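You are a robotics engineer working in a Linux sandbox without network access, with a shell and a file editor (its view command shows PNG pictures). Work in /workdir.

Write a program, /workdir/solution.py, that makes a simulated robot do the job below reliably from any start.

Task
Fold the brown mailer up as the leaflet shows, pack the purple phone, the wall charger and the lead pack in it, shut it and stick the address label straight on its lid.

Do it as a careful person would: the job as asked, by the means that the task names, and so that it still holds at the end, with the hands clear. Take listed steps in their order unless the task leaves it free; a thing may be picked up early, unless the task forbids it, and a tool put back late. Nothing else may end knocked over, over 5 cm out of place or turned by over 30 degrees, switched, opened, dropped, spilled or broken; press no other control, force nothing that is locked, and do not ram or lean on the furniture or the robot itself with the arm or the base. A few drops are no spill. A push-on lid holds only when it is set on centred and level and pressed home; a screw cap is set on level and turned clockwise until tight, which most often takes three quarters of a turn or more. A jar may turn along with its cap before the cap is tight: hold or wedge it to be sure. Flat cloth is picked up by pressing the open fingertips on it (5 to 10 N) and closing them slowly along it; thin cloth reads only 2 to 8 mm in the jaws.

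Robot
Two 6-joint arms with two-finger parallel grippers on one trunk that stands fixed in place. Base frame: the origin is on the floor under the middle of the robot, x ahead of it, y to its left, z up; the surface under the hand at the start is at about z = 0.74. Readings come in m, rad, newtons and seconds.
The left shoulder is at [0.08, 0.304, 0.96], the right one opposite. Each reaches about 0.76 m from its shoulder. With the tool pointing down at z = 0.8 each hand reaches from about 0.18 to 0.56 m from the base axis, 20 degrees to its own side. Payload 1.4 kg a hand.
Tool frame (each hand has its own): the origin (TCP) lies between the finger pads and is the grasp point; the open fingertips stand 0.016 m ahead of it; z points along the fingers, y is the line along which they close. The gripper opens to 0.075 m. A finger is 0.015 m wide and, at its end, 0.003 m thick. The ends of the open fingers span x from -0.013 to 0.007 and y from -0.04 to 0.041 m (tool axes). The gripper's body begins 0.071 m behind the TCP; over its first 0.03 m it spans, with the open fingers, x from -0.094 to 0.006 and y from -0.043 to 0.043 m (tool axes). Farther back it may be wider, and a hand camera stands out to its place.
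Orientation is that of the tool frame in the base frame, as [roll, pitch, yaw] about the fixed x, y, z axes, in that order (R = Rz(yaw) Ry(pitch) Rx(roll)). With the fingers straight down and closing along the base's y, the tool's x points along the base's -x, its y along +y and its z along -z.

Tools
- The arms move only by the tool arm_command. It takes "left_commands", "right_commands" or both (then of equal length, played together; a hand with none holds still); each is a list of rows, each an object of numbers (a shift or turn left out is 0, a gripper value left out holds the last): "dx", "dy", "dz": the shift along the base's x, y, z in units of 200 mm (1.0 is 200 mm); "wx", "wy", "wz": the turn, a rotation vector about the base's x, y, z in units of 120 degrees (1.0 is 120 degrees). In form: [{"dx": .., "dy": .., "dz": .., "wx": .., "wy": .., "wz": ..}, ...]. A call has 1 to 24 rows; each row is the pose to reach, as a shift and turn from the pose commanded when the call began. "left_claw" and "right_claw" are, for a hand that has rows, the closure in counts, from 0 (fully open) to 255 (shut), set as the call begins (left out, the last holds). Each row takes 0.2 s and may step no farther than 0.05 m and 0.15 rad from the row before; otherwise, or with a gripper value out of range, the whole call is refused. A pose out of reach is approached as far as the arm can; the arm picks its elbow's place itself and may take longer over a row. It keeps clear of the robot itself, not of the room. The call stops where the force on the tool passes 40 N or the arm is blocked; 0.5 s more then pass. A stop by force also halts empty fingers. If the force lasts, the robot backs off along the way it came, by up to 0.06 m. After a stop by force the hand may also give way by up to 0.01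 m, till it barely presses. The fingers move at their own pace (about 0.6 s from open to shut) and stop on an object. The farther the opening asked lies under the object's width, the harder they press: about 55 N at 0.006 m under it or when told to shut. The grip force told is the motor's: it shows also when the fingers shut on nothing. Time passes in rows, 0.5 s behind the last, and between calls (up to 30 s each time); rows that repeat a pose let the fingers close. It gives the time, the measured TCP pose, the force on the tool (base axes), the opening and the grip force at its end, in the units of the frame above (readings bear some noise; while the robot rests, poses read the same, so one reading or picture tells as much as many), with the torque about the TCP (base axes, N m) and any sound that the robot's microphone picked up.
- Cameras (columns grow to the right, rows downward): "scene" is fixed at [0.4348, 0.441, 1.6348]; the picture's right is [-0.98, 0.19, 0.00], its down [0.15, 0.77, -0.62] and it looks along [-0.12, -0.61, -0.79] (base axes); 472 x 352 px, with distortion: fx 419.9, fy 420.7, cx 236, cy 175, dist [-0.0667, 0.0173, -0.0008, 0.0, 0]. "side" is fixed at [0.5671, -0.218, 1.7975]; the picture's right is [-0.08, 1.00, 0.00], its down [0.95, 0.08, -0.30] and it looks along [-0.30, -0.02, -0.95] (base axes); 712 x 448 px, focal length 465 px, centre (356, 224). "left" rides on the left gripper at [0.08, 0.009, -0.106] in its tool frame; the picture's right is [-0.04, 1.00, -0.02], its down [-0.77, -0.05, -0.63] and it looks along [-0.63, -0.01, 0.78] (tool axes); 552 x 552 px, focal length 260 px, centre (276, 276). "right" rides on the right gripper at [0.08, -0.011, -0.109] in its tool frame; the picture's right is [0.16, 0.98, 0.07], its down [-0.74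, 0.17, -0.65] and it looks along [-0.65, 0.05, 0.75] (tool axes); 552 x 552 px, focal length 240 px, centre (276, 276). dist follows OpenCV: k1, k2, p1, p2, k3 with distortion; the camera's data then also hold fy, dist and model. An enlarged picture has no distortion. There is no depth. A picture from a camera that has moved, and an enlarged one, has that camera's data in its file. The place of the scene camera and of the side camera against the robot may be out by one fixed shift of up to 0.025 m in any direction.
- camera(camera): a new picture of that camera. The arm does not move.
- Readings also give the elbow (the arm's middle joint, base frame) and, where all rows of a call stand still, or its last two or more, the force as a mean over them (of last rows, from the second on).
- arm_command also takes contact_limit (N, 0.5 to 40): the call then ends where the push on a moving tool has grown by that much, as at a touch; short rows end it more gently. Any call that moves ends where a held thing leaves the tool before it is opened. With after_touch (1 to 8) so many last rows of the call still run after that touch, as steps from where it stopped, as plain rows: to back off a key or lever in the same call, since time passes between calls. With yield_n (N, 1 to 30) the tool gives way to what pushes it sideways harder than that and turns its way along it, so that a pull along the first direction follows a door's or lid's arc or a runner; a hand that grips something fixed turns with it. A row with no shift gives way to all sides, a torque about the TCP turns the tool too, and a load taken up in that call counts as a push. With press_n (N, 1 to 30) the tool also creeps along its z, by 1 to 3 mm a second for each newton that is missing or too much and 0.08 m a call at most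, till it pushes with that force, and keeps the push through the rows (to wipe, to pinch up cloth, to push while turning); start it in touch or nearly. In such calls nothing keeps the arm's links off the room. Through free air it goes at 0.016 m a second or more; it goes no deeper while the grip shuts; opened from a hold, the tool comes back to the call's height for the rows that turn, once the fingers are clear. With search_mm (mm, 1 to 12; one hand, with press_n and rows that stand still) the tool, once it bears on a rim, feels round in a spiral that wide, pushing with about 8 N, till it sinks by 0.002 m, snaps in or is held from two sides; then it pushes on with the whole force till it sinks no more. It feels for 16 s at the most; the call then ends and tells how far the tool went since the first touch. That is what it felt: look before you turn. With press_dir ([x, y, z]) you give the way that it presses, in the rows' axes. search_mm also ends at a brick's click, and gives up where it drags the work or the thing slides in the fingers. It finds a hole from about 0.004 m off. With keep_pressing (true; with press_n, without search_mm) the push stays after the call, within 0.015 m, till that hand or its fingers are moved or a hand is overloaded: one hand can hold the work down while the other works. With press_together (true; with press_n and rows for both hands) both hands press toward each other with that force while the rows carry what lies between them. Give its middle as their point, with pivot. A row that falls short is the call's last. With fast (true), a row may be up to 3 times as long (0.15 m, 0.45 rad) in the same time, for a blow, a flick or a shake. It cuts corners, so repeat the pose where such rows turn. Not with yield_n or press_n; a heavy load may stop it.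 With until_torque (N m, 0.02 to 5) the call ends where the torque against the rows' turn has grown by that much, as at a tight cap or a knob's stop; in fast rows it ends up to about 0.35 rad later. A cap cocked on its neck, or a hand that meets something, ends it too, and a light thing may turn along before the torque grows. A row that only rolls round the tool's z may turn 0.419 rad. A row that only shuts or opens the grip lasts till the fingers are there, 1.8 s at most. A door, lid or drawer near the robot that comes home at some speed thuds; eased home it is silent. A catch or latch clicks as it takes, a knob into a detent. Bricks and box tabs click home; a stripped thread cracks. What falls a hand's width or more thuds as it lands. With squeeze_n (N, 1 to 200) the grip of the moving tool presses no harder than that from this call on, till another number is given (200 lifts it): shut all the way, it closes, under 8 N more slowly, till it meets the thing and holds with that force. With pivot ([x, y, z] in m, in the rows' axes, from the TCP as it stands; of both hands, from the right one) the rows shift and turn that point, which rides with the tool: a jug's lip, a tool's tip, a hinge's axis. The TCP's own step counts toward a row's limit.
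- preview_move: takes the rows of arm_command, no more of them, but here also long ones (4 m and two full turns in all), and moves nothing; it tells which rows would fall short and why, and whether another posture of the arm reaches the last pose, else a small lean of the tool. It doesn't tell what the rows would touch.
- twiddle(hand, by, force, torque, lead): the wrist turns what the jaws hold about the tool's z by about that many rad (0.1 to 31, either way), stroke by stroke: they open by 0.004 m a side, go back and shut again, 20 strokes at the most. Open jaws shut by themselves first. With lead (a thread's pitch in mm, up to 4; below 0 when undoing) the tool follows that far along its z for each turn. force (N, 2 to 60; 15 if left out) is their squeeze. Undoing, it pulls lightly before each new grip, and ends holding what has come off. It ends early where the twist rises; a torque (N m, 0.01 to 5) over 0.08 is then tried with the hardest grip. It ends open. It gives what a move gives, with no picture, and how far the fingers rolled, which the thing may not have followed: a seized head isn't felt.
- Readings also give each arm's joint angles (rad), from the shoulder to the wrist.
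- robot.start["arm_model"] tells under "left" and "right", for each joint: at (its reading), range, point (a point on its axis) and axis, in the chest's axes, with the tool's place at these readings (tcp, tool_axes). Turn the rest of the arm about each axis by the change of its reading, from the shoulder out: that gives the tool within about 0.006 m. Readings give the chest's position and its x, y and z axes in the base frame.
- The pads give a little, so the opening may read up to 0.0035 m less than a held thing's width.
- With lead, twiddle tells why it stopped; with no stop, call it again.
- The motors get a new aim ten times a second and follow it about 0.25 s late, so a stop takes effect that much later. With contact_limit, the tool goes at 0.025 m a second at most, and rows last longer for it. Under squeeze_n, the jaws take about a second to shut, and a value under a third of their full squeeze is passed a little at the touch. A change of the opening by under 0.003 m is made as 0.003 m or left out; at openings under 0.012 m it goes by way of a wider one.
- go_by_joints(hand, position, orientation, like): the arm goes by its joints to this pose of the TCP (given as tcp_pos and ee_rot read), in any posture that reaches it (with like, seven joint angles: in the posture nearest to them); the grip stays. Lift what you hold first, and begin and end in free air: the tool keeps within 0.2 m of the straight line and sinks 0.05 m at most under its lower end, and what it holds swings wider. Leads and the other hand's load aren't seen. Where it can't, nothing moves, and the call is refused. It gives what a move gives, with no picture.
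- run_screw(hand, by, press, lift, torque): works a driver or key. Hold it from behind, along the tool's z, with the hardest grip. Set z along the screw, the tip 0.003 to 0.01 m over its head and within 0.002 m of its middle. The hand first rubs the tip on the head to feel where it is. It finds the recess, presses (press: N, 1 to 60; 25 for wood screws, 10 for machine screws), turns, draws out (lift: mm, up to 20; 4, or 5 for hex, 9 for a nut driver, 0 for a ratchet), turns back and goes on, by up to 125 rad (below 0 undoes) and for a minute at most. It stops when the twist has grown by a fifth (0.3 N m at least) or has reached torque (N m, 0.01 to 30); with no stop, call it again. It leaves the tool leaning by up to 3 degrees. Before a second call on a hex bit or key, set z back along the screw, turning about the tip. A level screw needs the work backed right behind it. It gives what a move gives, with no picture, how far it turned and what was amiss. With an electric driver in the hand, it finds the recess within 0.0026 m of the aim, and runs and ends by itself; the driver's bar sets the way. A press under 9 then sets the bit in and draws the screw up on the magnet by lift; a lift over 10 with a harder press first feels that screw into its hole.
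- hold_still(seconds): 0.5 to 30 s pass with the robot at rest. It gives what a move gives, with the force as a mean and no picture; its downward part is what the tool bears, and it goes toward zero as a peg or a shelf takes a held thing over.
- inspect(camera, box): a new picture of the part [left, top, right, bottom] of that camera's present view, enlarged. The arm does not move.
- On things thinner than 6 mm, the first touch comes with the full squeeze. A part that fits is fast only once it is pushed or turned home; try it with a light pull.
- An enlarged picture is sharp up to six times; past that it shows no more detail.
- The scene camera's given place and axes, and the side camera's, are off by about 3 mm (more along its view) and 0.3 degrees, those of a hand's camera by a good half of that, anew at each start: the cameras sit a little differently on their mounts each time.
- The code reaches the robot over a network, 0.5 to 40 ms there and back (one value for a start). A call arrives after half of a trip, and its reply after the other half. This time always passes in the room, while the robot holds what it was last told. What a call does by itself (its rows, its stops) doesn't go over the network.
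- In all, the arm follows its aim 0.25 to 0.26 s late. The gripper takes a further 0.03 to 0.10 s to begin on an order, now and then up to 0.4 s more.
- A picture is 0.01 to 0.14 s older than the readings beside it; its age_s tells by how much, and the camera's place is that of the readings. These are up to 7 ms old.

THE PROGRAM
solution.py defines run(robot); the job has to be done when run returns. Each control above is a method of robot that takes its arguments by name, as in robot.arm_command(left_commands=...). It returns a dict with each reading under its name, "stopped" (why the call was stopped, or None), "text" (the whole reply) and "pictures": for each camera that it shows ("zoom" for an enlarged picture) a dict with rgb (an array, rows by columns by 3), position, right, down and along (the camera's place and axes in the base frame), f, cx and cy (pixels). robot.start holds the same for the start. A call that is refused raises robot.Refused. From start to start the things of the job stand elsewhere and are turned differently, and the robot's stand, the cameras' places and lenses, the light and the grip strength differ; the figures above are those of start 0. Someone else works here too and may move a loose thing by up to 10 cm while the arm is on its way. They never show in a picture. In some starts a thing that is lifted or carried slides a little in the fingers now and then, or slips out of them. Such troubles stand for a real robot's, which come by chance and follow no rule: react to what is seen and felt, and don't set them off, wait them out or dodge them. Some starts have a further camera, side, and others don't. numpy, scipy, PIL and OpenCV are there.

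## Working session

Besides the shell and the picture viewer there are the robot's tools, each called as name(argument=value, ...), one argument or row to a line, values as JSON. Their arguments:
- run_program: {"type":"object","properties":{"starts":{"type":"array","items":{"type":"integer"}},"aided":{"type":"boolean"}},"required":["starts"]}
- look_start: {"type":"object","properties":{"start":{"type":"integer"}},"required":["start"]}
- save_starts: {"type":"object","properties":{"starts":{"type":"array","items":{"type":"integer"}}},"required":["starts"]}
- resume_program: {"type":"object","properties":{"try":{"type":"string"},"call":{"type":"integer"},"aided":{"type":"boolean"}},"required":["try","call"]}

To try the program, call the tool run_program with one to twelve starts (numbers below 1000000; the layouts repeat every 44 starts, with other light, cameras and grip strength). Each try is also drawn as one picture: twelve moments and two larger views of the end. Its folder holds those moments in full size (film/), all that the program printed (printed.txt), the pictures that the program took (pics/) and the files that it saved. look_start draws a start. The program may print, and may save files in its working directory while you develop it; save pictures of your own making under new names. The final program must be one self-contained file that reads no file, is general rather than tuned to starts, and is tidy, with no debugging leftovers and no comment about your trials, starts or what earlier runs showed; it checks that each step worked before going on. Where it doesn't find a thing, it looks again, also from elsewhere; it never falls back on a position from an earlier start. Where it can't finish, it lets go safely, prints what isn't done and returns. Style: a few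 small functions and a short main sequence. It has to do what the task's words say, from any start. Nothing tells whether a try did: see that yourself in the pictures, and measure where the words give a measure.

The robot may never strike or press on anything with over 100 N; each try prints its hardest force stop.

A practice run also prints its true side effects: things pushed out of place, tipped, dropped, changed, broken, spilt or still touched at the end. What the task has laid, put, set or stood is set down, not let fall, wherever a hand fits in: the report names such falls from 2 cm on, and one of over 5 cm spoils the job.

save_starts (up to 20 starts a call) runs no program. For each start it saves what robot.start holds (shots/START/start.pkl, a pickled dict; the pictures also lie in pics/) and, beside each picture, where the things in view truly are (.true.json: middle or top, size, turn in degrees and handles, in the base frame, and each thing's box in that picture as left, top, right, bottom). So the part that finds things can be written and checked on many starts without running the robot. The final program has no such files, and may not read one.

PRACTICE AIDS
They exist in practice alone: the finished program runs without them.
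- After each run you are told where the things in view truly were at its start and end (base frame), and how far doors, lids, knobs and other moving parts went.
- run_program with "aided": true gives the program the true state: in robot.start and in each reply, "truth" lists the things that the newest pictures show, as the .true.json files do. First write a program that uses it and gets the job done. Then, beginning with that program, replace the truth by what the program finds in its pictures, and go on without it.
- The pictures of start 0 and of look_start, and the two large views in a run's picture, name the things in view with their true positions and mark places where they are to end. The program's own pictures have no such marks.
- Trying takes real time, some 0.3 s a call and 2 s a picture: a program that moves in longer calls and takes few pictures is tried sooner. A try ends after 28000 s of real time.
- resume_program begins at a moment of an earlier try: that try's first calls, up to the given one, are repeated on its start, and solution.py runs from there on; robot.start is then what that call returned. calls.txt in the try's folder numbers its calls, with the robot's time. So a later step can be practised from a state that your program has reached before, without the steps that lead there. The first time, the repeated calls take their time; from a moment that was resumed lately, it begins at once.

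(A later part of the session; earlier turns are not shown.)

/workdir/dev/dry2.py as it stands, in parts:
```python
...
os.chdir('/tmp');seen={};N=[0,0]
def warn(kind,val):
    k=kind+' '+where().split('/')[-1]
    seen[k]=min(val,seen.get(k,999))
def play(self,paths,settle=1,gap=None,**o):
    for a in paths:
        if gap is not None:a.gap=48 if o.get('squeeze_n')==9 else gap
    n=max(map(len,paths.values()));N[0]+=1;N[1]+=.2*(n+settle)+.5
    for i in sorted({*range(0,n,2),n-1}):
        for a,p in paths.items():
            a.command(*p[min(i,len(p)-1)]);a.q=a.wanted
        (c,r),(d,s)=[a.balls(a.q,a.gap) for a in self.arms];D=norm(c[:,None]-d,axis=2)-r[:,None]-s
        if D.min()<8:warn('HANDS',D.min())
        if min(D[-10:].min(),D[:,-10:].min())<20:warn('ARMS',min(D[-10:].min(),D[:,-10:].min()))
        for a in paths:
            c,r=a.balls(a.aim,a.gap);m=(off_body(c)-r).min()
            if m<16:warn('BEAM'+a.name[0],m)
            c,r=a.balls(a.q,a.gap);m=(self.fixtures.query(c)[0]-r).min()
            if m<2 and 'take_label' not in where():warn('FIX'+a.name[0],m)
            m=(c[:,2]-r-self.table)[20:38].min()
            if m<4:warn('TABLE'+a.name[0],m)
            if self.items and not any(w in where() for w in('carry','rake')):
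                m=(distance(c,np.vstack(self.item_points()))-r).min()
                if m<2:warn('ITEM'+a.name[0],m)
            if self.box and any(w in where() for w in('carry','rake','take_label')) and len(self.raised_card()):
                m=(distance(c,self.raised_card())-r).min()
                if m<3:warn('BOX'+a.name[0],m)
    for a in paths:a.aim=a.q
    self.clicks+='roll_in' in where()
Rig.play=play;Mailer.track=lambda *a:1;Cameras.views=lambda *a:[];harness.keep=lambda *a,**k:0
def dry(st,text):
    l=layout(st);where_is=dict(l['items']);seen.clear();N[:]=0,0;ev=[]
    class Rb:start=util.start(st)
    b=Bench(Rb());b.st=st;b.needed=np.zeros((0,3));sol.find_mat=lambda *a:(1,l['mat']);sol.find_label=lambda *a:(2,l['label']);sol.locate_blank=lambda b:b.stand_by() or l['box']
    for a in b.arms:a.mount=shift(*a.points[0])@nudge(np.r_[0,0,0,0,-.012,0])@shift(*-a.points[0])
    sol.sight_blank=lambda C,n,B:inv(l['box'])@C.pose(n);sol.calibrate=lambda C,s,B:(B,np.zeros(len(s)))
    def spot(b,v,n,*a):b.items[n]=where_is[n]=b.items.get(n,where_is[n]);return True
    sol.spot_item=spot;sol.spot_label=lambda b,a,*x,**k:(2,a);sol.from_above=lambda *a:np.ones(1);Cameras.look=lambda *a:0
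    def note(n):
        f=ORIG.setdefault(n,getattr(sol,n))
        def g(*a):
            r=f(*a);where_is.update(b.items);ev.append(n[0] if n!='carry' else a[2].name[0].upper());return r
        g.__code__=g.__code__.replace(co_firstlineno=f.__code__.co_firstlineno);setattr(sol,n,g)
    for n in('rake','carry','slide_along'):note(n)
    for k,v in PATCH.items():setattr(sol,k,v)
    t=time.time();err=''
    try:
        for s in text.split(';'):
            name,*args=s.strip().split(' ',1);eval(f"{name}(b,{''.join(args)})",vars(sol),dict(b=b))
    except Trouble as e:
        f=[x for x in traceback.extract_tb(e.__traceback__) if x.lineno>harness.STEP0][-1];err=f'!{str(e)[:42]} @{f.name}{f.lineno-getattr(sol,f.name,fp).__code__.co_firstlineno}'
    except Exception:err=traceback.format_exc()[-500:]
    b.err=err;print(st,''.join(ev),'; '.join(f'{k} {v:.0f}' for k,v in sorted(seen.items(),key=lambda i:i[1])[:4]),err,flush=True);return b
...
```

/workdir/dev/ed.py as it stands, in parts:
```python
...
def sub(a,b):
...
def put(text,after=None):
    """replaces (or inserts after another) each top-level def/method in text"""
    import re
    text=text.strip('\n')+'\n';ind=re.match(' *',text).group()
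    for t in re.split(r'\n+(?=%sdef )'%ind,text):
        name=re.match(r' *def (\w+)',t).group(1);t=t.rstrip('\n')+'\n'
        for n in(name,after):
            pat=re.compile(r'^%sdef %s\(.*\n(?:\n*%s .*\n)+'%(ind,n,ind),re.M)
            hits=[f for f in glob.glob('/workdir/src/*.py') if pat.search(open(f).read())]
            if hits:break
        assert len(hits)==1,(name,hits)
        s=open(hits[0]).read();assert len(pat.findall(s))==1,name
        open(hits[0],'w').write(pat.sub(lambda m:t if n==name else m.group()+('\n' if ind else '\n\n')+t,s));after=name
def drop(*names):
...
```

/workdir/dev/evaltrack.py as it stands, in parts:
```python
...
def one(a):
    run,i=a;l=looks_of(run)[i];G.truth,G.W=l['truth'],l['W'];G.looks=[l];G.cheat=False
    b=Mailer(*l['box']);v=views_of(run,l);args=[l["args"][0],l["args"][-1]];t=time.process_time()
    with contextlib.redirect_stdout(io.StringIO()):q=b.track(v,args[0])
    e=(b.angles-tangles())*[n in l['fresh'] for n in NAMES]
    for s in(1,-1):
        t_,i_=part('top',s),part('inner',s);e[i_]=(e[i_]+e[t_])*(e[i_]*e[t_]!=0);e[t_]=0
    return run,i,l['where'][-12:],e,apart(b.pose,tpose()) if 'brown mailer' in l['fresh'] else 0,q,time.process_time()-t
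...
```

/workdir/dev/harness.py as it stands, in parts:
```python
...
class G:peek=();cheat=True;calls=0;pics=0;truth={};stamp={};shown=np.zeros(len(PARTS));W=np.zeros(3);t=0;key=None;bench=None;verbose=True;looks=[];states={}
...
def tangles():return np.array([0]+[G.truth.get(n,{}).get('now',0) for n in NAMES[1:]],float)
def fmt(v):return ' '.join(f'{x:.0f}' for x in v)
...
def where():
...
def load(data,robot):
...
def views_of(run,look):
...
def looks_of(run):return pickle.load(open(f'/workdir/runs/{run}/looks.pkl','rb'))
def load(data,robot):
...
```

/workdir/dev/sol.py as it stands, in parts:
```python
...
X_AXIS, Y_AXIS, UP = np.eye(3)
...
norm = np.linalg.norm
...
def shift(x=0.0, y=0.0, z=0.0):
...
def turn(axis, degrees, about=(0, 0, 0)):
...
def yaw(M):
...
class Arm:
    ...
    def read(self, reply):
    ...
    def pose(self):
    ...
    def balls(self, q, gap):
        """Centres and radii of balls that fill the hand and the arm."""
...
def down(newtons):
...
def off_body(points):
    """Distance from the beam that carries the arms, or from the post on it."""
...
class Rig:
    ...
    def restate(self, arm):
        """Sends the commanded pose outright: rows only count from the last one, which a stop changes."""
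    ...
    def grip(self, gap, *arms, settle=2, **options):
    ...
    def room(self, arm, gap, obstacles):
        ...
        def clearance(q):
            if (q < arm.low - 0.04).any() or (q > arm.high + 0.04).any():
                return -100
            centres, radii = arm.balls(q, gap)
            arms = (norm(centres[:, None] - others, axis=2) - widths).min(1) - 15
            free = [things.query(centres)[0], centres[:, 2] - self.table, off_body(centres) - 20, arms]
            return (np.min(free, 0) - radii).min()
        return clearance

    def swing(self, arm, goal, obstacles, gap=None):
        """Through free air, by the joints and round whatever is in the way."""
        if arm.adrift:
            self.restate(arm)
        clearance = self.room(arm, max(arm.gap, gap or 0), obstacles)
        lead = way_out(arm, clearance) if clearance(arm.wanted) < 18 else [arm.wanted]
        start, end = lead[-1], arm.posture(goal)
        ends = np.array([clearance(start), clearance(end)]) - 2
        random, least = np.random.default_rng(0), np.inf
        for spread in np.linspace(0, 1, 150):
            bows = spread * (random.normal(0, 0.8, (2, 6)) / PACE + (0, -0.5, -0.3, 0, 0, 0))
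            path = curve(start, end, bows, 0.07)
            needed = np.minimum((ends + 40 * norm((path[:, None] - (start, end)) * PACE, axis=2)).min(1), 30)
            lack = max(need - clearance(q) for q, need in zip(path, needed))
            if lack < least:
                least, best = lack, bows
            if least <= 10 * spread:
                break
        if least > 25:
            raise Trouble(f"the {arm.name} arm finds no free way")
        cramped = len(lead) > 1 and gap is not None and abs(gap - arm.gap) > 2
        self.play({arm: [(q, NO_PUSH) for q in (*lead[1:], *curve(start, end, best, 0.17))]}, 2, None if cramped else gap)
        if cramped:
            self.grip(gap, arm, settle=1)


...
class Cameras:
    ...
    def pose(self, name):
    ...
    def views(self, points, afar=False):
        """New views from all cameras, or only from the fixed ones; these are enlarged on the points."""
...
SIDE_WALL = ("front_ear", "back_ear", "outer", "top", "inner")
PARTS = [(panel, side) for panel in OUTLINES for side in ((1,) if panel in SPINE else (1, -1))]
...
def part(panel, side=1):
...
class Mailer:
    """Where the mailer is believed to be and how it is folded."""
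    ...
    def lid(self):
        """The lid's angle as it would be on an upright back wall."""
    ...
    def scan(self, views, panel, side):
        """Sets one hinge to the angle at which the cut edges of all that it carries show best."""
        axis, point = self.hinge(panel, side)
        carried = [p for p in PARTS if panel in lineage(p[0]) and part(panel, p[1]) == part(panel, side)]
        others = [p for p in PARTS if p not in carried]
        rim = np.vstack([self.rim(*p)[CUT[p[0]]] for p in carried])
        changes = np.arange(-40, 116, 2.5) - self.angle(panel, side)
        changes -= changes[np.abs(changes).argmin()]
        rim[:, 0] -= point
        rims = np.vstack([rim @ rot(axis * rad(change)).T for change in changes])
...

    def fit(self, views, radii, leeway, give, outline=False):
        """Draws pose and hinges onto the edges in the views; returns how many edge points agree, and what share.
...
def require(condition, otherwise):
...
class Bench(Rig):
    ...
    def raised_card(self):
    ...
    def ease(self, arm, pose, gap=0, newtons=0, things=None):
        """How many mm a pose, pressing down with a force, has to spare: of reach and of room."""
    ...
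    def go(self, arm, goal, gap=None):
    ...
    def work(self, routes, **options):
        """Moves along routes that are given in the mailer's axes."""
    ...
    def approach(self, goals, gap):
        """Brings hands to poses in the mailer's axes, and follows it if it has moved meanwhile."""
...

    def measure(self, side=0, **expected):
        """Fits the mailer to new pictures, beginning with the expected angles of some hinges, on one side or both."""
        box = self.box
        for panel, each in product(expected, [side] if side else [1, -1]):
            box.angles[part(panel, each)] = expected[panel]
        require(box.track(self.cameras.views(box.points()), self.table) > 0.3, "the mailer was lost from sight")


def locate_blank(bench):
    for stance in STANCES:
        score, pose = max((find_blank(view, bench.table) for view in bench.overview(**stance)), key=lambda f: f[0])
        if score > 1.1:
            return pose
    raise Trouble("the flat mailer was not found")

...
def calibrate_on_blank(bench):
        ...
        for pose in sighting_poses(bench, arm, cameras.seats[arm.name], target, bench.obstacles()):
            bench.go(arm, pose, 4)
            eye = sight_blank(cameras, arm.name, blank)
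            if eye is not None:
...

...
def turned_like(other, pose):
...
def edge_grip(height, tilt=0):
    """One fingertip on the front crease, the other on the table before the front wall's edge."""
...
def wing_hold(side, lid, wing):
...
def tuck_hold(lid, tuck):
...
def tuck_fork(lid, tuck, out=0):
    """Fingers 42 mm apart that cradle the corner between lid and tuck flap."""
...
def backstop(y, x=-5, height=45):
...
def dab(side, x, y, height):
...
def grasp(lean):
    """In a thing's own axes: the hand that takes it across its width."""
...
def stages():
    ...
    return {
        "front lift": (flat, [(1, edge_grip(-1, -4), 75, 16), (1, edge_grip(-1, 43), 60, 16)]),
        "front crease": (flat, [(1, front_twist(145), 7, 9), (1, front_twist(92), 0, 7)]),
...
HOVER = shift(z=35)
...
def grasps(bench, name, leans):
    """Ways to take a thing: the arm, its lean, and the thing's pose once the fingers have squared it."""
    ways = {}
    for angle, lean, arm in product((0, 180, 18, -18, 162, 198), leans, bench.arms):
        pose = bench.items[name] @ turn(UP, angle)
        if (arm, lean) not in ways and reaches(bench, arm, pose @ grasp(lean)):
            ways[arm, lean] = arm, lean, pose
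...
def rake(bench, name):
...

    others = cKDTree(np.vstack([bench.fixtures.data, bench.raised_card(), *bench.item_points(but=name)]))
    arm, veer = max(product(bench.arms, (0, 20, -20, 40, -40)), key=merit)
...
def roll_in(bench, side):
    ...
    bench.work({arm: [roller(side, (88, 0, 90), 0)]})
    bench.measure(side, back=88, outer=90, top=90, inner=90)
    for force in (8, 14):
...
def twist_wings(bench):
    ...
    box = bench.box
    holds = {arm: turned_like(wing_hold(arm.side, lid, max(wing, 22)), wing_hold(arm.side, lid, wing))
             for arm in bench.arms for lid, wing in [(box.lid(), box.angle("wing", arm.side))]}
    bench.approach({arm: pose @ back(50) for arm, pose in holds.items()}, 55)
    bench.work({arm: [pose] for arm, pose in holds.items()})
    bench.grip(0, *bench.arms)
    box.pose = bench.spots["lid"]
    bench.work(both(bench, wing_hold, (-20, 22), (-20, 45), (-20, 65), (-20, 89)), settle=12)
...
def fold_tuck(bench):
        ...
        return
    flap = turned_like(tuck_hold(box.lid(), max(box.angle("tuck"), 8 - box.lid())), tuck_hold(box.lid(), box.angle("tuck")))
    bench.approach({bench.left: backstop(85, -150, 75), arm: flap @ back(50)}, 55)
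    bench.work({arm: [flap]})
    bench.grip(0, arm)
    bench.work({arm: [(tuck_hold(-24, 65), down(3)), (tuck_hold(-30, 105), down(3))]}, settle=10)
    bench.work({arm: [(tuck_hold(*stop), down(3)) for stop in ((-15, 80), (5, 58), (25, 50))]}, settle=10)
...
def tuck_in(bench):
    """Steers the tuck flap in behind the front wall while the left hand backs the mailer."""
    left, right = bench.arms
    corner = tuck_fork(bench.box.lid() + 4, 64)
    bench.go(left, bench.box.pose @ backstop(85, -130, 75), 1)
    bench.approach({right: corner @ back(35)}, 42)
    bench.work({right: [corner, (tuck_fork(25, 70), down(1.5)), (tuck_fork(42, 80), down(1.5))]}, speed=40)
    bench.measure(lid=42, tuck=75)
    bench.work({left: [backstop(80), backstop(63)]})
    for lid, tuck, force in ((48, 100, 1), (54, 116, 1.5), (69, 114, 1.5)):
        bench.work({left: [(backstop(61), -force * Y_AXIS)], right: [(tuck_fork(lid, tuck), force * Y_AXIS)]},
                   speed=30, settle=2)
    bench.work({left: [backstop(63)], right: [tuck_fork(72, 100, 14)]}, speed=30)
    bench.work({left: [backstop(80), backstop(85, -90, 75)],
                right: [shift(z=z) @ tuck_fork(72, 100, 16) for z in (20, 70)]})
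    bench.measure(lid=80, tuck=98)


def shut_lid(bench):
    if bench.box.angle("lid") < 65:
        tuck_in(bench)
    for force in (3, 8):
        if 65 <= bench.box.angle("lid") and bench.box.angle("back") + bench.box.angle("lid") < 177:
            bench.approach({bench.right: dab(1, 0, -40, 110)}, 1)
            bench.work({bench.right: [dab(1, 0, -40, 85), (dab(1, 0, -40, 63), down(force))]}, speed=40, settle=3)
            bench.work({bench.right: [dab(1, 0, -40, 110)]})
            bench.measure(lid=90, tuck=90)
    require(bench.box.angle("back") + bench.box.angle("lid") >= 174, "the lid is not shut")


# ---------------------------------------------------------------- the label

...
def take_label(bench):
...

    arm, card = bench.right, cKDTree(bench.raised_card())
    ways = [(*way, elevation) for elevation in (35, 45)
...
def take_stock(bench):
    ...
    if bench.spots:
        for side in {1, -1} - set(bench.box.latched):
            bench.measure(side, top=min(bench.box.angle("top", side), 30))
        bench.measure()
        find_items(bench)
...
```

run_program(
  starts=[44,46,49],
  aided=true,
)

```text
start 44: the program ran to its end; ended at 280 s after 146 calls; force stops 0; side effects: none; picture: runs/091_start44/film.png
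truly, at the start (base frame, m): brown mailer middle [0.249, -0.142, 0.749], turned -99.0 degrees; purple phone middle [0.326, 0.041, 0.758], turned -117.0 degrees; brown mailer inside top [0.253, -0.143, 0.75], turned -99.0 degrees; wall charger middle [0.565, -0.019, 0.756], turned 119.0 degrees; lead pack middle [0.619, -0.162, 0.756], turned 68.0 degrees; address label middle [0.164, -0.503, 0.823], turned -114.0 degrees; brown mailer right wall top middle [0.223, -0.295, 0.749], turned to -0.0 degrees (shut 90.0, open 0.0); brown mailer right outer wall middle [0.229, -0.263, 0.749], turned to -0.0 degrees (shut 90.0, open 0.0); brown mailer right inner wall middle [0.218, -0.328, 0.749], turned to -0.0 degrees (shut 90.0, open 0.0); brown mailer right back ear middle [0.314, -0.268, 0.749], turned to 0.0 degrees (shut 90.0, open 0.0); brown mailer right front ear middle [0.146, -0.24, 0.749], turned to -0.0 degrees (shut 90.0, open 0.0); brown mailer right lid wing middle [0.403, -0.275, 0.749], turned to 0.0 degrees (shut 90.0, open 0.0); brown mailer back wall middle [0.335, -0.156, 0.749], turned to 0.0 degrees (shut 90.0, open 0.0); label feeder middle [0.201, -0.519, 0.786], turned -114.0 degrees; brown mailer front wall middle [0.163, -0.128, 0.749], turned to -0.0 degrees (shut 90.0, open 0.0); brown mailer lid middle [0.419, -0.17, 0.749], turned to -0.0 degrees (shut 90.0, open 0.0)
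truly, at the end (base frame, m): brown mailer middle [0.249, -0.142, 0.749], turned -99.0 degrees; purple phone middle [0.326, 0.041, 0.758], turned -117.0 degrees; brown mailer inside top [0.253, -0.143, 0.75], turned -99.0 degrees; wall charger middle [0.565, -0.019, 0.756], turned 119.0 degrees; lead pack middle [0.619, -0.162, 0.756], turned 68.0 degrees; address label middle [0.164, -0.503, 0.823], turned -114.0 degrees; brown mailer right back ear middle [0.314, -0.268, 0.749], turned to 0.0 degrees (shut 90.0, open 0.0); brown mailer right outer wall middle [0.229, -0.263, 0.749], turned to -0.0 degrees (shut 90.0, open 0.0); brown mailer right wall top middle [0.223, -0.295, 0.749], turned to -0.0 degrees (shut 90.0, open 0.0); brown mailer right inner wall middle [0.218, -0.328, 0.749], turned to -0.0 degrees (shut 90.0, open 0.0); brown mailer back wall middle [0.335, -0.156, 0.749], turned to 0.0 degrees (shut 90.0, open 0.0); brown mailer right lid wing middle [0.403, -0.275, 0.749], turned to 0.0 degrees (shut 90.0, open 0.0); brown mailer right front ear middle [0.146, -0.24, 0.749], turned to -0.0 degrees (shut 90.0, open 0.0); brown mailer lid middle [0.419, -0.17, 0.749], turned to -0.0 degrees (shut 90.0, open 0.0); brown mailer front wall middle [0.163, -0.128, 0.749], turned to -0.0 degrees (shut 90.0, open 0.0); brown mailer left inner wall middle [0.279, 0.043, 0.749], turned to 0.0 degrees (shut 90.0, open 0.0)
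truly, parts that move: brown mailer right wall top turns from 90 (shut) to 0 (open) degrees: -0 at the start, -0 to -0 on the way, -0 at the end; brown mailer right outer wall turns from 90 (shut) to 0 (open) degrees: -0 at the start, -0 to -0 on the way, -0 at the end; brown mailer right inner wall turns from 90 (shut) to 0 (open) degrees: -0 at the start, -0 to -0 on the way, -0 at the end; brown mailer right back ear turns from 90 (shut) to 0 (open) degrees: 0 at the start, 0 to 0 on the way, 0 at the end; brown mailer right front ear turns from 90 (shut) to 0 (open) degrees: -0 at the start, -0 to -0 on the way, -0 at the end; brown mailer right lid wing turns from 90 (shut) to 0 (open) degrees: 0 at the start, 0 to 0 on the way, 0 at the end; brown mailer back wall turns from 90 (shut) to 0 (open) degrees: 0 at the start, 0 to 0 on the way, 0 at the end; brown mailer front wall turns from 90 (shut) to 0 (open) degrees: -0 at the start, -0 to -0 on the way, -0 at the end

start 46: the program ran to its end; ended at 107 s after 75 calls; force stops 0; side effects: none; picture: runs/091_start46/film.png
truly, at the start (base frame, m): brown mailer middle [0.379, -0.238, 0.739], turned 95.0 degrees; purple phone middle [0.589, -0.012, 0.745], turned -70.0 degrees; brown mailer inside top [0.375, -0.238, 0.74], turned 95.0 degrees; wall charger middle [0.444, 0.086, 0.746], turned -133.0 degrees; lead pack middle [0.618, 0.102, 0.746], turned 90.0 degrees; address label middle [0.372, -0.549, 0.813], turned -76.0 degrees; brown mailer back wall middle [0.292, -0.245, 0.739], turned to -0.0 degrees (shut 90.0, open 0.0); brown mailer lid middle [0.207, -0.252, 0.739], turned to -0.0 degrees (shut 90.0, open 0.0); brown mailer left back ear middle [0.303, -0.358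, 0.739], turned to 0.0 degrees (shut 90.0, open 0.0); brown mailer left lid wing middle [0.214, -0.357, 0.739], turned to 0.0 degrees (shut 90.0, open 0.0); brown mailer left outer wall middle [0.389, -0.36, 0.739], turned to -0.0 degrees (shut 90.0, open 0.0); brown mailer right back ear middle [0.285, -0.132, 0.739], turned to 0.0 degrees (shut 90.0, open 0.0); brown mailer right lid wing middle [0.197, -0.146, 0.739], turned to 0.0 degrees (shut 90.0, open 0.0); brown mailer tuck flap middle [0.124, -0.258, 0.739], turned to -0.0 degrees (shut 90.0, open 0.0); brown mailer left wall top middle [0.391, -0.393, 0.739], turned to 0.0 degrees (shut 90.0, open 0.0); brown mailer right outer wall middle [0.37, -0.116, 0.739], turned to -0.0 degrees (shut 90.0, open 0.0)
truly, at the end (base frame, m): brown mailer middle [0.379, -0.238, 0.739], turned 95.0 degrees; purple phone middle [0.589, -0.012, 0.745], turned -70.0 degrees; brown mailer inside top [0.375, -0.238, 0.74], turned 95.0 degrees; wall charger middle [0.444, 0.086, 0.746], turned -133.0 degrees; lead pack middle [0.618, 0.102, 0.746], turned 90.0 degrees; address label middle [0.372, -0.549, 0.813], turned -76.0 degrees; brown mailer lid middle [0.207, -0.252, 0.739], turned to -0.0 degrees (shut 90.0, open 0.0); brown mailer left lid wing middle [0.214, -0.357, 0.739], turned to 0.0 degrees (shut 90.0, open 0.0); brown mailer back wall middle [0.292, -0.245, 0.739], turned to -0.0 degrees (shut 90.0, open 0.0); brown mailer tuck flap middle [0.124, -0.258, 0.739], turned to -0.0 degrees (shut 90.0, open 0.0); brown mailer left back ear middle [0.303, -0.358, 0.739], turned to 0.0 degrees (shut 90.0, open 0.0); brown mailer right lid wing middle [0.197, -0.146, 0.739], turned to 0.0 degrees (shut 90.0, open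 0.0); brown mailer right back ear middle [0.285, -0.132, 0.739], turned to 0.0 degrees (shut 90.0, open 0.0); brown mailer left outer wall middle [0.389, -0.36, 0.739], turned to -0.0 degrees (shut 90.0, open 0.0); brown mailer left wall top middle [0.391, -0.393, 0.739], turned to 0.0 degrees (shut 90.0, open 0.0); brown mailer left inner wall middle [0.394, -0.426, 0.739], turned to 0.0 degrees (shut 90.0, open 0.0)
truly, parts that move: brown mailer back wall turns from 90 (shut) to 0 (open) degrees: -0 at the start, -0 to -0 on the way, -0 at the end; brown mailer lid turns from 90 (shut) to 0 (open) degrees: -0 at the start, -0 to -0 on the way, -0 at the end; brown mailer left back ear turns from 90 (shut) to 0 (open) degrees: 0 at the start, 0 to 0 on the way, 0 at the end; brown mailer left lid wing turns from 90 (shut) to 0 (open) degrees: 0 at the start, 0 to 0 on the way, 0 at the end; brown mailer left outer wall turns from 90 (shut) to 0 (open) degrees: -0 at the start, -0 to -0 on the way, -0 at the end; brown mailer right back ear turns from 90 (shut) to 0 (open) degrees: 0 at the start, 0 to 0 on the way, 0 at the end; brown mailer right lid wing turns from 90 (shut) to 0 (open) degrees: 0 at the start, 0 to 0 on the way, 0 at the end; brown mailer tuck flap turns from 90 (shut) to 0 (open) degrees: -0 at the start, -0 to -0 on the way, -0 at the end

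start 49: the program ran to its end; ended at 912 s after 681 calls; force stops 0; side effects: none; picture: runs/091_start49/film.png
truly, at the start (base frame, m): brown mailer middle [0.248, -0.024, 0.734], turned -93.0 degrees; purple phone middle [0.413, 0.185, 0.741], turned 92.0 degrees; brown mailer inside top [0.252, -0.025, 0.735], turned -93.0 degrees; wall charger middle [0.442, 0.327, 0.741], turned -63.0 degrees; lead pack middle [0.31, 0.298, 0.741], turned 178.0 degrees; address label middle [0.502, -0.301, 0.808], turned -116.0 degrees; brown mailer back wall middle [0.335, -0.029, 0.734], turned to -0.0 degrees (shut 90.0, open 0.0); brown mailer front wall middle [0.162, -0.02, 0.734], turned to 0.0 degrees (shut 90.0, open 0.0); brown mailer right outer wall middle [0.243, -0.146, 0.734], turned to -0.0 degrees (shut 90.0, open 0.0); brown mailer right back ear middle [0.328, -0.141, 0.734], turned to 0.0 degrees (shut 90.0, open 0.0); brown mailer right front ear middle [0.158, -0.133, 0.734], turned to -0.0 degrees (shut 90.0, open 0.0); brown mailer right wall top middle [0.241, -0.179, 0.734], turned to 0.0 degrees (shut 90.0, open 0.0); brown mailer left outer wall middle [0.254, 0.098, 0.734], turned to -0.0 degrees (shut 90.0, open 0.0); brown mailer left back ear middle [0.339, 0.085, 0.734], turned to 0.0 degrees (shut 90.0, open 0.0); brown mailer lid middle [0.421, -0.033, 0.734], turned to -0.0 degrees (shut 90.0, open 0.0); brown mailer left front ear middle [0.169, 0.093, 0.734], turned to -0.0 degrees (shut 90.0, open 0.0)
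truly, at the end (base frame, m): brown mailer middle [0.36, -0.002, 0.734], turned -105.0 degrees; purple phone middle [0.351, 0.014, 0.743], turned -23.0 degrees; brown mailer inside top [0.363, -0.004, 0.735], turned -105.0 degrees; wall charger middle [0.392, -0.01, 0.752], turned -109.0 degrees; lead pack middle [0.357, 0.01, 0.758], turned 67.0 degrees; address label middle [0.343, -0.032, 0.838], turned -112.0 degrees; blue lead middle [0.336, -0.501, 0.735]; blue phone plug middle [0.439, -0.458, 0.737], turned -82.0 degrees; blue usb plug middle [0.447, -0.513, 0.738], turned -82.0 degrees; black lead middle [0.351, -0.614, 0.735]; black banana plug middle [0.457, -0.57, 0.739], turned -82.0 degrees; label feeder middle [0.539, -0.319, 0.771], turned -116.0 degrees; brown mailer left lid wing middle [0.376, 0.079, 0.807], turned to 88.2 degrees (shut 90.0, open 0.0); brown mailer right wall top middle [0.336, -0.088, 0.796], turned to 88.8 degrees (shut 90.0, open 0.0); brown mailer right lid wing middle [0.334, -0.079, 0.807], turned to 95.1 degrees (shut 90.0, open 0.0); brown mailer left wall top middle [0.383, 0.083, 0.796], turned to 89.4 degrees (shut 90.0, open 0.0)
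truly, parts that move: brown mailer back wall turns from 90 (shut) to 0 (open) degrees: -0 at the start, -0.8 to 146.8 on the way, 91.2 at the end; brown mailer front wall turns from 90 (shut) to 0 (open) degrees: 0 at the start, 0 to 149.1 on the way, 90.8 at the end; brown mailer right outer wall turns from 90 (shut) to 0 (open) degrees: -0 at the start, -0 to 90.4 on the way, 89.6 at the end; brown mailer right back ear turns from 90 (shut) to 0 (open) degrees: 0 at the start, -5.2 to 151.7 on the way, 89.5 at the end; brown mailer right front ear turns from 90 (shut) to 0 (open) degrees: -0 at the start, -18 to 152.7 on the way, 89.5 at the end; brown mailer right wall top turns from 90 (shut) to 0 (open) degrees: 0 at the start, 0 to 103.9 on the way, 88.8 at the end; brown mailer left outer wall turns from 90 (shut) to 0 (open) degrees: -0 at the start, -0 to 90.4 on the way, 89.6 at the end; brown mailer left back ear turns from 90 (shut) to 0 (open) degrees: 0 at the start, -24.7 to 145.4 on the way, 89.5 at the end
```

```bash
cd /workdir; ./last | uniq; sort -n /tmp/dry.txt | awk 'NF>2'
```

```text
## 091_start44: JOBS#146 
  ! reach: row 13 (row 13: the arm would meet the robot's body; short by 0.005 m and 0.035 rad)
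TROUBLE in calibrate_on_blank 30 Trouble: a pose was out of reach
  ! reach: row 13 (row 13: the arm would meet the robot's body; short by 0.006 m and 0.035 rad)
TROUBLE in calibrate_on_blank 66 Trouble: a pose was out of reach
  ! reach: row 13 (row 13: the arm would meet the robot's body; short by 0.006 m and 0.035 rad)
TROUBLE in calibrate_on_blank 102 Trouble: a pose was out of reach
  ! reach: row 13 (row 13: the arm would meet the robot's body; short by 0.006 m and 0.035 rad)
TROUBLE in calibrate_on_blank 138 Trouble: a pose was out of reach
GAVE UP finding the things
END t280 phone -193 47 9 -18 | pack -38 369 7 167 | charg -171 293 7 -142 | label 370 -27 74 -15 | -0 0 -0 -0 -0 -0 0 0 0 0 -0 -0 -0 0 -0 0
## 091_start46: JOBS#74 
  ! reach: row 16 (row 16: the arm would meet the robot's body; short by 0.005 m and 0.035 rad)
TROUBLE in calibrate_on_blank 26 Trouble: a pose was out of reach
  ! reach: row 1 (row 1: the arm would meet the robot's body; short by 0.013 m and 0.017 rad)
While letting go: a pose was out of reach
  ! reach: row 16 (row 16: the arm would meet the robot's body; short by 0.004 m and 0.035 rad)
TROUBLE in calibrate_on_blank 58 Trouble: a pose was out of reach
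  ! reach: row 1 (row 1: the arm would meet the robot's body; short by 0.004 m and 0.017 rad)
While letting go: a pose was out of reach
While letting go: it found no way there; nothing moved
TROUBLE in calibrate_on_blank 62 Trouble: it found no way there; nothing moved
  ! reach: row 1 (row 1: the arm would meet the robot's body; short by 0.004 m and 0.017 rad)
While letting go: a pose was out of reach
While letting go: it found no way there; nothing moved
TROUBLE in calibrate_on_blank 68 Trouble: it found no way there; nothing moved
  ! reach: row 1 (row 1: the arm would meet the robot's body; short by 0.006 m and 0.017 rad)
While letting go: a pose was out of reach
While letting go: it found no way there; nothing moved
GAVE UP finding the things
END t107 phone 207 -229 6 -165 | pack 318 -268 7 -5 | charg 317 -93 7 132 | label -309 34 74 -171 | 0 -0 -0 -0 -0 0 0 0 0 0 -0 -0 0 0 0 0
## 091_start49: prep#54 raise_fron#220 raise_back#265 fold_left_#350 fold_right#427 pack#508 fold_wings#540 fold_tuck#558 shut_lid#580 stick_labe#675 JOBS#675 
TROUBLE in stick_label 635 Trouble: the label is not straight on the lid
END t911 phone -13 -13 9 82 | pack -11 -6 24 172 | charg -1 33 18 -4 t90 | label 33 -9 104 -7 t32 | 91 91 56 50 90 90 90 90 95 88 90 90 89 89 90 90
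  return np.asarray(v, float) / norm(v, axis=-1, keepdims=True)
/workdir/dev/sol.py:36: RuntimeWarning: invalid value encountered in divide
2 RRLsssRLRRR BOXr carry17 3; HANDS slide_alon15 6 
3 RRLsRLRR BOXr carry17 3 
9 LLsLLLrLL BOXl rake16 -8; BOXl carry18 -4; BOXl carry13 -4; BOXl carry15 0 
10 LLsLLLL FIXr raise_side4 -7; FIXr raise_side6 -4; BEAMl raise_side7 13 
12 RRLRsRRRRR FIXr carry11 1; BEAMr carry13 1; BEAMr carry11 5; BEAMr carry15 7 
16 LLLsLLL BOXl carry17 3 
17 LLsLLLL BOXl carry18 0; BOXl carry13 0; BOXl carry17 3 
18 LRRLsRLR FIXr carry9 1 
21 LLRLLRL BEAMl crease_fro6 1; BEAMr hold13 10; BEAMl crease_fro11 12 
23 RRrLsRRLL BOXr carry17 2 
24 LRsLLRRL BOXl carry8 -6; BOXl carry9 -6; BOXl carry11 -4 
29 LLLsRLLL BOXl carry13 2; BOXl carry18 2 
30 LsLLL FIXr fold_ear7 -14; FIXr hold12 -14; FIXr raise_side8 -12; FIXr raise_side6 -8 
35 LLsLLLL BOXl carry17 2 
38 LLsLLLLL BOXl carry18 -2; BOXl carry13 -2; BOXl carry17 2; BOXl carry15 3 
39 LLsLLL FIXr fold_left_8 2 
40 LrLsRrrLLL BOXl rake16 -0 
```

```bash
cd /workdir && ./py - <<'E'
from harness import *
for r in('44','46'):
  d=pickle.load(open(f'/workdir/runs/091_start{r}/state.pkl','rb'))
  for k,v in list(d.items())[:1]:
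    b=pickle.loads(v[-1]);a=b.right;c,rr=a.balls(a.q,a.gap);h=norm(c[:-10,:2]-(60,-300),axis=1)-rr[:-10];i=h.argmin();print(v[:2],np.degrees(a.q),a.pose[:3,3],i,c[i],h[i],(off_body(c)-rr).min())
E
./last 49 541 582 | cut -c1-150; ./last 49 207 218 | cut -c1-120
```

```text
('trouble', 30) [ 97.6 -41.1 148.2  74.5 128.5 -66.7] [ 193.9 -207.1  951.9] 25 [  89.5 -229.2  982.4] 63.660420042963295 82.31948801131998
('trouble', 26) [ 18.3 -67.9 158.5  56.9  89.9 -88.9] [ 221.7 -292.7  897.4] 34 [ 117.7 -281.  1054.1] 29.78421310087485 79.74993183506274
#544 squeeze_wi10 LOOK61 [374 8 -92] : e-2 2 1 q0.80 ~
== #540 fold_wings t745 [374 8 -92] 
#550 fold_tuck6 LOOK62 [374 8 -92] : e-2 3 1 q0.80 ~
#551 fold_tuck7 |r g56/0 f1 0 1 p29 90 202
#552 fold_tuck8 [386 7 -92] T=23 |r g1/50 f0 0 0 p28 80 203
#553 fold_tuck9 [381 8 -92] L=-27 T=102 |r g1/50 f0 1 -3 p29 72 166
#554 fold_tuck10 L=25 T=47 |r g1/50 f-1 2 -3 p32 -31 169
#555 fold_tuck11 [376 2 -93] L=6 T=58 |r g1/50 f0 -1 0 p30 8 185
#556 fold_tuck12 |r g1/50 f1 -3 1 p31 9 184
#557 fold_tuck12 |r g30/0 f-1 3 -2 p28 6 187
#558 fold_tuck12 |r g30/0 f1 0 0 p57 -22 206
#562 fold_tuck13 LOOK63 [376 2 -93] : e-1 2 1 q0.77 ~
== #558 fold_tuck t769 [376 2 -93] 
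#569 tuck_in5 LOOK64 [376 2 -93] : e-1 2 1 q0.81 ~
#570 tuck_in6 L=44 T=72 |r g42/0 f0 1 -2 p-1 -28 128
#574 tuck_in7 LOOK65 [376 2 -93] : e-1 2 1 lw-7 q0.85 ~
#575 tuck_in8 B=91 T=75 |l g0/38 f0 0 1 p-8 63 42
#576 tuck_in10 T=95 |l g0/39 f-1 -1 1 p-9 61 41|r g42/0 f-1 2 -2 p-3 -23 119
#577 tuck_in10 L=50 T=110 |l g0/38 f-1 -2 1 p-9 60 41|r g42/1 f-1 3 -2 p-5 -20 108
#578 tuck_in10 L=65 T=114 |l g0/39 f-1 -2 1 p-9 60 40|r g42/1 f-1 3 -2 p-6 -28 86
#579 tuck_in12 [368 1 -95] T=105 |l g0/39 f1 0 0 p-13 69 44|r g42/0 f0 0 -1 p-4 -38 88
#580 tuck_in13 [372 1 -96] L=36 T=63 |l g0/38 f1 0 0 p-101 82 71|r g42/0 f1 -1 1 p-2 -48 154
#211 crease_fro13 LOOK24 [315 -47 -75] : e1 2 1 ri-7 q0.82 ~li-5
#212 crease_fro16 [332 -26 -92] F=143 rfe=-3 lfe=-3 |r g2/50 f-1 -2 -7 p46 -20 25
#213 crease_fro18 [331 -26 -92] F=147 rfe=-10 lfe=-10 |r g8/3 f-1 -1 -10 p49 -24 12
#214 crease_fro19 rfe=-18 lfe=-18 |r g8/4 f-1 -1 -11 p49 -25 9
#215 crease_fro20 [332 -26 -92] F=143 rfe=-11 lfe=-11 |r g7/1 f1 2 -3 p47 -31 13
#216 crease_fro21 [332 -25 -92] |r g1/50 f1 2 -3 p48 -32 15
#217 crease_fro22 [315 -23 -91 t5] F=86 rfe=-5 lfe=-5 |r g1/50 f0 1 0 p50 -55 30
#218 crease_fro23 [317 -23 -91 t6] |r g1/50 f0 0 0 p49 -55 30
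```

```bash
cd /workdir && awk '/^#/{c=substr($1,2)+0} c>500' runs/091_start49/log.txt | grep " moved " | cut -c1-60 | head -12 | tr '\n' ';'; echo; ./last 49 581 586 | cut -c1-150; ./last 49 514 519 | cut -c1-130; for s in 47 59; do grep -E "tuck_in(10|12|13) " runs/090_start$s/log.txt | tail -3 | cut -c1-140; done;  ./py dev/see.py 091_start49 66 0123 300
```

```text
#518 moved purple phone 387 31 754;#518 moved wall charger 424 18 780;#518 moved lead pack 396 28 768;#519 moved purple phone 379 28 747;#519 moved wall charger 425 18 757;#519 moved lead pack 386 25 763;#555 moved purple phone 369 13 747;#555 moved wall charger 414 -1 757;#555 moved lead pack 376 10 763;#579 moved purple phone 361 12 747;#579 moved wall charger 406 -3 756;#579 moved lead pack 368 9 762;
#584 tuck_in15 LOOK66 [372 1 -96] : e-1 3 1 L+53 T+25 rw-16 lw-6 q0.60 ~
== #580 shut_lid t796 [372 1 -96] 
#586 take_label10 go [389 -9 -88] |r g28/0 f-1 -2 2 p252 48 89
#516 twist_wing5 LOOK58 [377 22 -93] : e-2 2 1 q0.79 ~
#517 twist_wing6 |l g55/0 f-1 0 1 p-119 78 124|r g55/0 f1 0 0 p113 75 126
#518 twist_wing7 [385 24 -96 t7] rw=18 lw=24 |l g1/50 f0 0 -2 p-118 65 120|r g1/50 f-1 1 -2 p110 74 121
#519 twist_wing9 [378 20 -92] L=-21 rw=87 lw=89 |l g1/50 f0 0 0 p-86 48 135|r g1/50 f0 0 1 p82 54 137
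#629 shut_lid/tuck_in10 L=71 |l g0/40 f-1 -2 1 p-5 61 42|r g42/1 f-2 4 -2 p1 -29 82
#630 shut_lid/tuck_in12 [388 -11 -89] T=103 |l g0/39 f1 0 0 p-3 65 45|r g42/0 f1 -1 1 p0 -44 84
#631 shut_lid/tuck_in13 |l g0/40 f1 0 -1 p-89 93 74|r g42/0 f0 0 0 p0 -48 153
#623 shut_lid/tuck_in10 L=63 |l g0/45 f-1 -1 1 p-8 62 43|r g42/1 f2 1 1 p-8 -25 88
#624 shut_lid/tuck_in12 [361 34 -90] T=105 |l g0/45 f1 0 -1 p-6 71 45|r g42/0 f3 -2 2 p-8 -33 89
#625 shut_lid/tuck_in13 L=59 |l g0/45 f1 0 0 p-92 96 72|r g42/0 f1 -1 1 p-3 -39 152
```

View /tmp/m.png

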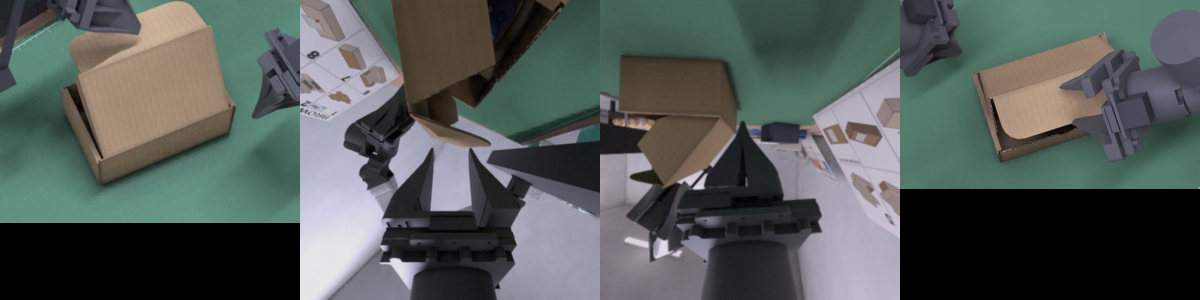

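```bash
cd /workdir && ./py <<'E'
from ed import *
sub("import re\n","import re\nfrom contextlib import suppress\n")
sub("/ norm(v, axis=-1, keepdims=True)","/ (norm(v, axis=-1, keepdims=True) + 1e-12)")
sub('''        if arm.adrift:
            self.restate(arm)
''','''        if arm.adrift:
            with suppress(self.robot.Refused):
                self.restate(arm)
''')
sub('''            return (np.min(free, 0) - radii).min()
''','''            shoulder = norm(centres[:-9] - arm.points[1], axis=1) - radii[:-9] - 85
            return min((np.min(free, 0) - radii).min(), shoulder.min())
''')
sub('''            bench.go(arm, pose, 4)
''','''            with suppress(Trouble):
                bench.go(arm, pose, 4)
''')
put('''
    def track(self, views, table, guesses):
        """Follows the mailer from guesses at its hinges, or else seeks it nearby; returns the share of edges that agree."""
        random, believed, best = np.random.default_rng(0), self.pose, (-1,)
        locked = [side in self.latched and panel in SIDE_WALL or len(self.latched) == 2 and panel in ("front", "back")
                  for panel, side in PARTS]
        for spread in np.linspace(0, 1, 25):
            x, y, angle = random.normal(0, (50, 50, 12)) * np.sqrt(spread)
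            for guess in guesses:
                self.pose, self.angles = shift(x, y) @ believed @ turn(UP, angle), np.where(locked, 90, guess)
                self.fit(views, (30, 20, 12, 7), (20, 20, 0.7, 0.5, 0.5, 8), np.where(locked, 0.3, 10), outline=True)
                for hinge, fast in zip(PARTS, locked):
                    if hinge[0] not in ("base", "top") and not fast:
                        self.scan(views, *hinge)
                count, share = self.fit(views, (6, 4, 2.5, 2), (5, 5, 0.7, 0.5, 0.5, 3), np.where(locked, 0.3, 5))
                if count * share > best[0]:
                    best = count * share, share, self.pose, self.angles
            if best[1] > 0.5:
                break
        _, share, pose, self.angles = best
        self.pose = shift(*pose[:2, 3], table) @ turn(UP, yaw(pose))
        return share
''')
put('''
    def measure(self, side=0, **expected):
        """Fits the mailer to new pictures.

        expected gives the angles that some hinges should have by now, on one side or both;
        a pair of angles stands for a step that has worked and one that has not.
        """
        box = self.box
        guesses = np.tile(box.angles, (2, 1))
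        for panel, each in product(expected, [side] if side else [1, -1]):
            guesses[:, part(panel, each)] = expected[panel]
        share = box.track(self.cameras.views(box.points()), self.table, np.unique(guesses, axis=0))
        require(share > 0.3, "the mailer was lost from sight")
''')
sub('''        share = box.track(self.cameras.views(box.points()), self.table, np.unique(guesses, axis=0))
''','''        views = self.cameras.views(np.vstack([Mailer(box.pose, guess).points() for guess in guesses]))
        share = box.track(views, self.table, np.unique(guesses, axis=0))
''')
drop('raised_card')
put('''
    def standing(self):
        """What stands up from the table."""
        points = self.box.points()
        return np.vstack([self.fixtures.data, points[points[:, 2] > self.table + 20]])
''',after='item_points')
put('''
def reaches(bench, arm, pose, least, things=None):
    return all(bench.ease(arm, rise @ pose, 75, 0, things) > least for rise in (HOVER, np.eye(4)))
''')
sub('''    ways = {}
''','''    ways, things = {}, cKDTree(bench.standing())
''')
sub("reaches(bench, arm, pose @ grasp(lean)):","reaches(bench, arm, pose @ grasp(lean), 2, things):")
sub("[bench.fixtures.data, bench.raised_card(), *bench","[bench.standing(), *bench")
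sub("cKDTree(bench.raised_card())","cKDTree(bench.box.points())")
sub("(1, edge_grip(-1, 43), 60, 16)])","(1, edge_grip(-1, 43), 60, 16), (-1, dab(-1, -55, 0, 3), 0, 9)])")
sub('''    bench.work({arm: [pose] for arm, pose in holds.items()})
    bench.grip(0, *bench.arms)
''','''    bench.work({arm: [holds[arm], ends[arm]] for arm in bench.arms}, speed=50)
    close_gently(bench, *bench.arms)
''')
sub('''    holds = {arm: turned_like(wing_hold(arm.side, lid, max(wing, 22)), wing_hold(arm.side, lid, wing))
             for arm in bench.arms for lid, wing in [(box.lid(), box.angle("wing", arm.side))]}
''','''    ends = {arm: wing_hold(arm.side, box.lid(), max(box.angle("wing", arm.side), 22)) for arm in bench.arms}
    holds = {arm: turned_like(ends[arm], wing_hold(arm.side, box.lid(), box.angle("wing", arm.side))) for arm in bench.arms}
''')
put('''
def close_gently(bench, *arms):
    """Shuts fingers on a flap bit by bit, so that the packed things are not shaken."""
    for gap in (30, 20, 13, 6, 0):
        bench.grip(gap, *arms, settle=0)
''',after='both')
sub('''    flap = turned_like(tuck_hold(box.lid(), max(box.angle("tuck"), 8 - box.lid())), tuck_hold(box.lid(), box.angle("tuck")))
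''','''    bent = tuck_hold(box.lid(), max(box.angle("tuck"), 8 - box.lid()))
    flap = turned_like(bent, tuck_hold(box.lid(), box.angle("tuck")))
''')
sub('''    bench.work({arm: [flap]})
    bench.grip(0, arm)
''','''    bench.work({arm: [flap, bent]}, speed=50)
    close_gently(bench, arm)
''')
sub('''    for lid, tuck, force in ((48, 100, 1), (54, 116, 1.5), (69, 114, 1.5)):
        bench.work({left: [(backstop(61), -force * Y_AXIS)], right: [(tuck_fork(lid, tuck), force * Y_AXIS)]},
                   speed=30, settle=2)
    bench.work({left: [backstop(63)], right: [tuck_fork(72, 100, 14)]}, speed=30)
''','''    for lid, tuck, force, weight in ((48, 100, 1, 0), (54, 116, 1.5, 0), (69, 114, 1.5, 1.5)):
        bench.work({left: [(backstop(61), -force * Y_AXIS)], right: [(tuck_fork(lid, tuck), force * Y_AXIS + down(weight))]},
                   speed=30, settle=2)
    bench.work({left: [backstop(63)], right: [(tuck_fork(72, 100, 14), down(1.5))]}, speed=30, settle=12)
''')
sub("bench.measure(lid=80, tuck=98)","bench.measure(lid=(72, 40), tuck=(100, 62))")
put('''
def shut_lid(bench):
    box, right = bench.box, bench.right
    for force in (3, 3, 6, 6, 8):
        if box.lid() < 57 or box.lid() + box.angle("tuck") < 155:
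            tuck_in(bench)
        elif box.lid() < 88:
            bench.approach({right: dab(1, 0, -35, 135)}, 1)
            bench.work({right: [dab(1, 0, -40, 85), (dab(1, 0, -40, 63), down(force))]}, speed=40, settle=3)
            bench.work({right: [dab(1, 0, -40, 135)]})
            bench.measure(lid=(90, 55), tuck=(90, 55))
    require(box.lid() >= 85 and box.angle("tuck") > 80, "the lid is not shut")
''')
sub("bench.measure(side, back=88, outer=90, top=90, inner=90)","bench.measure(side, back=88, outer=(90, 50), top=(90, 30), inner=(90, 68))")
sub('''        for side in {1, -1} - set(bench.box.latched):
            bench.measure(side, top=min(bench.box.angle("top", side), 30))
''','')
E
sed -i 's/q=b.track(v,args\[0\])/q=b.track(v,args[0],args[1] if np.ndim(args[1]) else [b.angles])/' dev/evaltrack.py; ./do JOBS; ./py dev/dry2.py ALL 0 2 21 9
```

```text
2    *curve(start, end, best, 0.17))]}, 2, None if cramped else gap)
    ~~~~~~~~~^^^^^^^^^^^^^^^^^^^^^^^^^^^^^^^^^^^^^^^^^^^^^^^^^^^^^^^^^^^^^^^^^^^^^^^^^^^^^^^^^^^^^^^^^^^^^^^^^^^^^^^^^
  File "/workdir/dev/dry2.py", line 29, in play
    if self.box and any(w in where() for w in('carry','rake','take_label')) and len(self.raised_card()):
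                                                                                    ^^^^^^^^^^^^^^^^
AttributeError: 'Bench' object has no attribute 'raised_card'

0    *curve(start, end, best, 0.17))]}, 2, None if cramped else gap)
    ~~~~~~~~~^^^^^^^^^^^^^^^^^^^^^^^^^^^^^^^^^^^^^^^^^^^^^^^^^^^^^^^^^^^^^^^^^^^^^^^^^^^^^^^^^^^^^^^^^^^^^^^^^^^^^^^^^
  File "/workdir/dev/dry2.py", line 29, in play
    if self.box and any(w in where() for w in('carry','rake','take_label')) and len(self.raised_card()):
                                                                                    ^^^^^^^^^^^^^^^^
AttributeError: 'Bench' object has no attribute 'raised_card'

9    *curve(start, end, best, 0.17))]}, 2, None if cramped else gap)
    ~~~~~~~~~^^^^^^^^^^^^^^^^^^^^^^^^^^^^^^^^^^^^^^^^^^^^^^^^^^^^^^^^^^^^^^^^^^^^^^^^^^^^^^^^^^^^^^^^^^^^^^^^^^^^^^^^^
  File "/workdir/dev/dry2.py", line 29, in play
    if self.box and any(w in where() for w in('carry','rake','take_label')) and len(self.raised_card()):
                                                                                    ^^^^^^^^^^^^^^^^
AttributeError: 'Bench' object has no attribute 'raised_card'

21    *curve(start, end, best, 0.17))]}, 2, None if cramped else gap)
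    ~~~~~~~~~^^^^^^^^^^^^^^^^^^^^^^^^^^^^^^^^^^^^^^^^^^^^^^^^^^^^^^^^^^^^^^^^^^^^^^^^^^^^^^^^^^^^^^^^^^^^^^^^^^^^^^^^^
  File "/workdir/dev/dry2.py", line 29, in play
    if self.box and any(w in where() for w in('carry','rake','take_label')) and len(self.raised_card()):
                                                                                    ^^^^^^^^^^^^^^^^
AttributeError: 'Bench' object has no attribute 'raised_card'
```

```bash
cd /workdir && ./py <<'E'
from ed import *
sub("np.unique(guesses, axis=0)","guesses[:1 + np.ptp(guesses, axis=0).any()]")
sub("[corner, (tuck_fork(25, 70), down(1.5)), (tuck_fork(42, 80), down(1.5))]","[corner, (tuck_fork(max(start, 25), 70), down(1.5)), (tuck_fork(42, 80), down(1.5))]")
sub("    corner = tuck_fork(bench.box.lid() + 4, 64)\n","    start = bench.box.lid() + 4\n    corner = tuck_fork(start, 64)\n")
s=open('/workdir/dev/dry2.py').read()
s=s.replace("self.raised_card()","raised(self)").replace("Mailer.track=lambda *a:1","Mailer.track=lambda s,v,t,g:setattr(s,'angles',g[0]) or 1").replace("def warn(","def raised(b):P=b.box.points();return P[P[:,2]>b.table+10]\ndef warn(").replace("traceback.format_exc()[-500:]","traceback.format_exc().replace('^','').replace('~','')[-250:]")
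open('/workdir/dev/dry2.py','w').write(s)
E
./do JOBS; ./py dev/dry2.py ALL 0 2 21 9; ./py - <<'E'
from harness import *
import harness;harness.keep=lambda *a,**k:G.looks.append(dict(fresh=set()));G.cheat=False
for run in('091_start49','090_start47','090_start59'):
  for l in looks_of(run):
    if l['kind']=='track' and re.search('tuck_in15|shut_lid8',l['where']):
        V=views_of(run,l);G.truth=l['truth'];o=[]
        for a,b in((72,100),(40,62)) if 'tuck' in l['where'] else((90,90),(55,55)):
            m=Mailer(*l['box']);m.latched=[1,-1];m.angles[3:5]=a,b
            import io,contextlib
            with contextlib.redirect_stdout(io.StringIO()):q=m.track(V,l['args'][0],[m.angles.copy()])
            c,s=m.fit(V,(2,),(1,1,.7,.5,.5,1),1);o.append(f'{fmt(m.angles[3:5])} {c*s:.0f}')
        print(run,fmt(tangles()[3:5]),o)
E
```

```text
2 RRLsssRLRRR BOXr carry17 3; HANDS slide_alon15 6 
0 RLRrRsRRR  
21 LLLssLLRL BEAMr hold13 13 
9 LLsLLLrLL BOXl rake16 -8; BOXl carry18 -4; BOXl carry13 -4; BOXl carry15 0 
091_start49 36 63 ['97 82 543', '36 63 965']
090_start47 72 103 ['72 116 716', '100 82 432']
090_start47 91 89 ['86 88 680', '98 80 812']
090_start59 59 105 ['59 105 646', '103 74 373']
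090_start59 90 90 ['89 87 905', '94 80 590']
```

```bash
cd /workdir && ./py <<'E'
from ed import *
sub("changes = np.arange(-40, 116, 2.5)",'changes = np.arange(-40, 92 if panel == "lid" else 116, 2.5)')
sub("elif box.lid() < 88:","elif box.lid() < 86:")
sub('require(box.lid() >= 85 and box.angle("tuck") > 80,','require(box.lid() >= 84,')
E
./do JOBS
```

```text
(no output)
```

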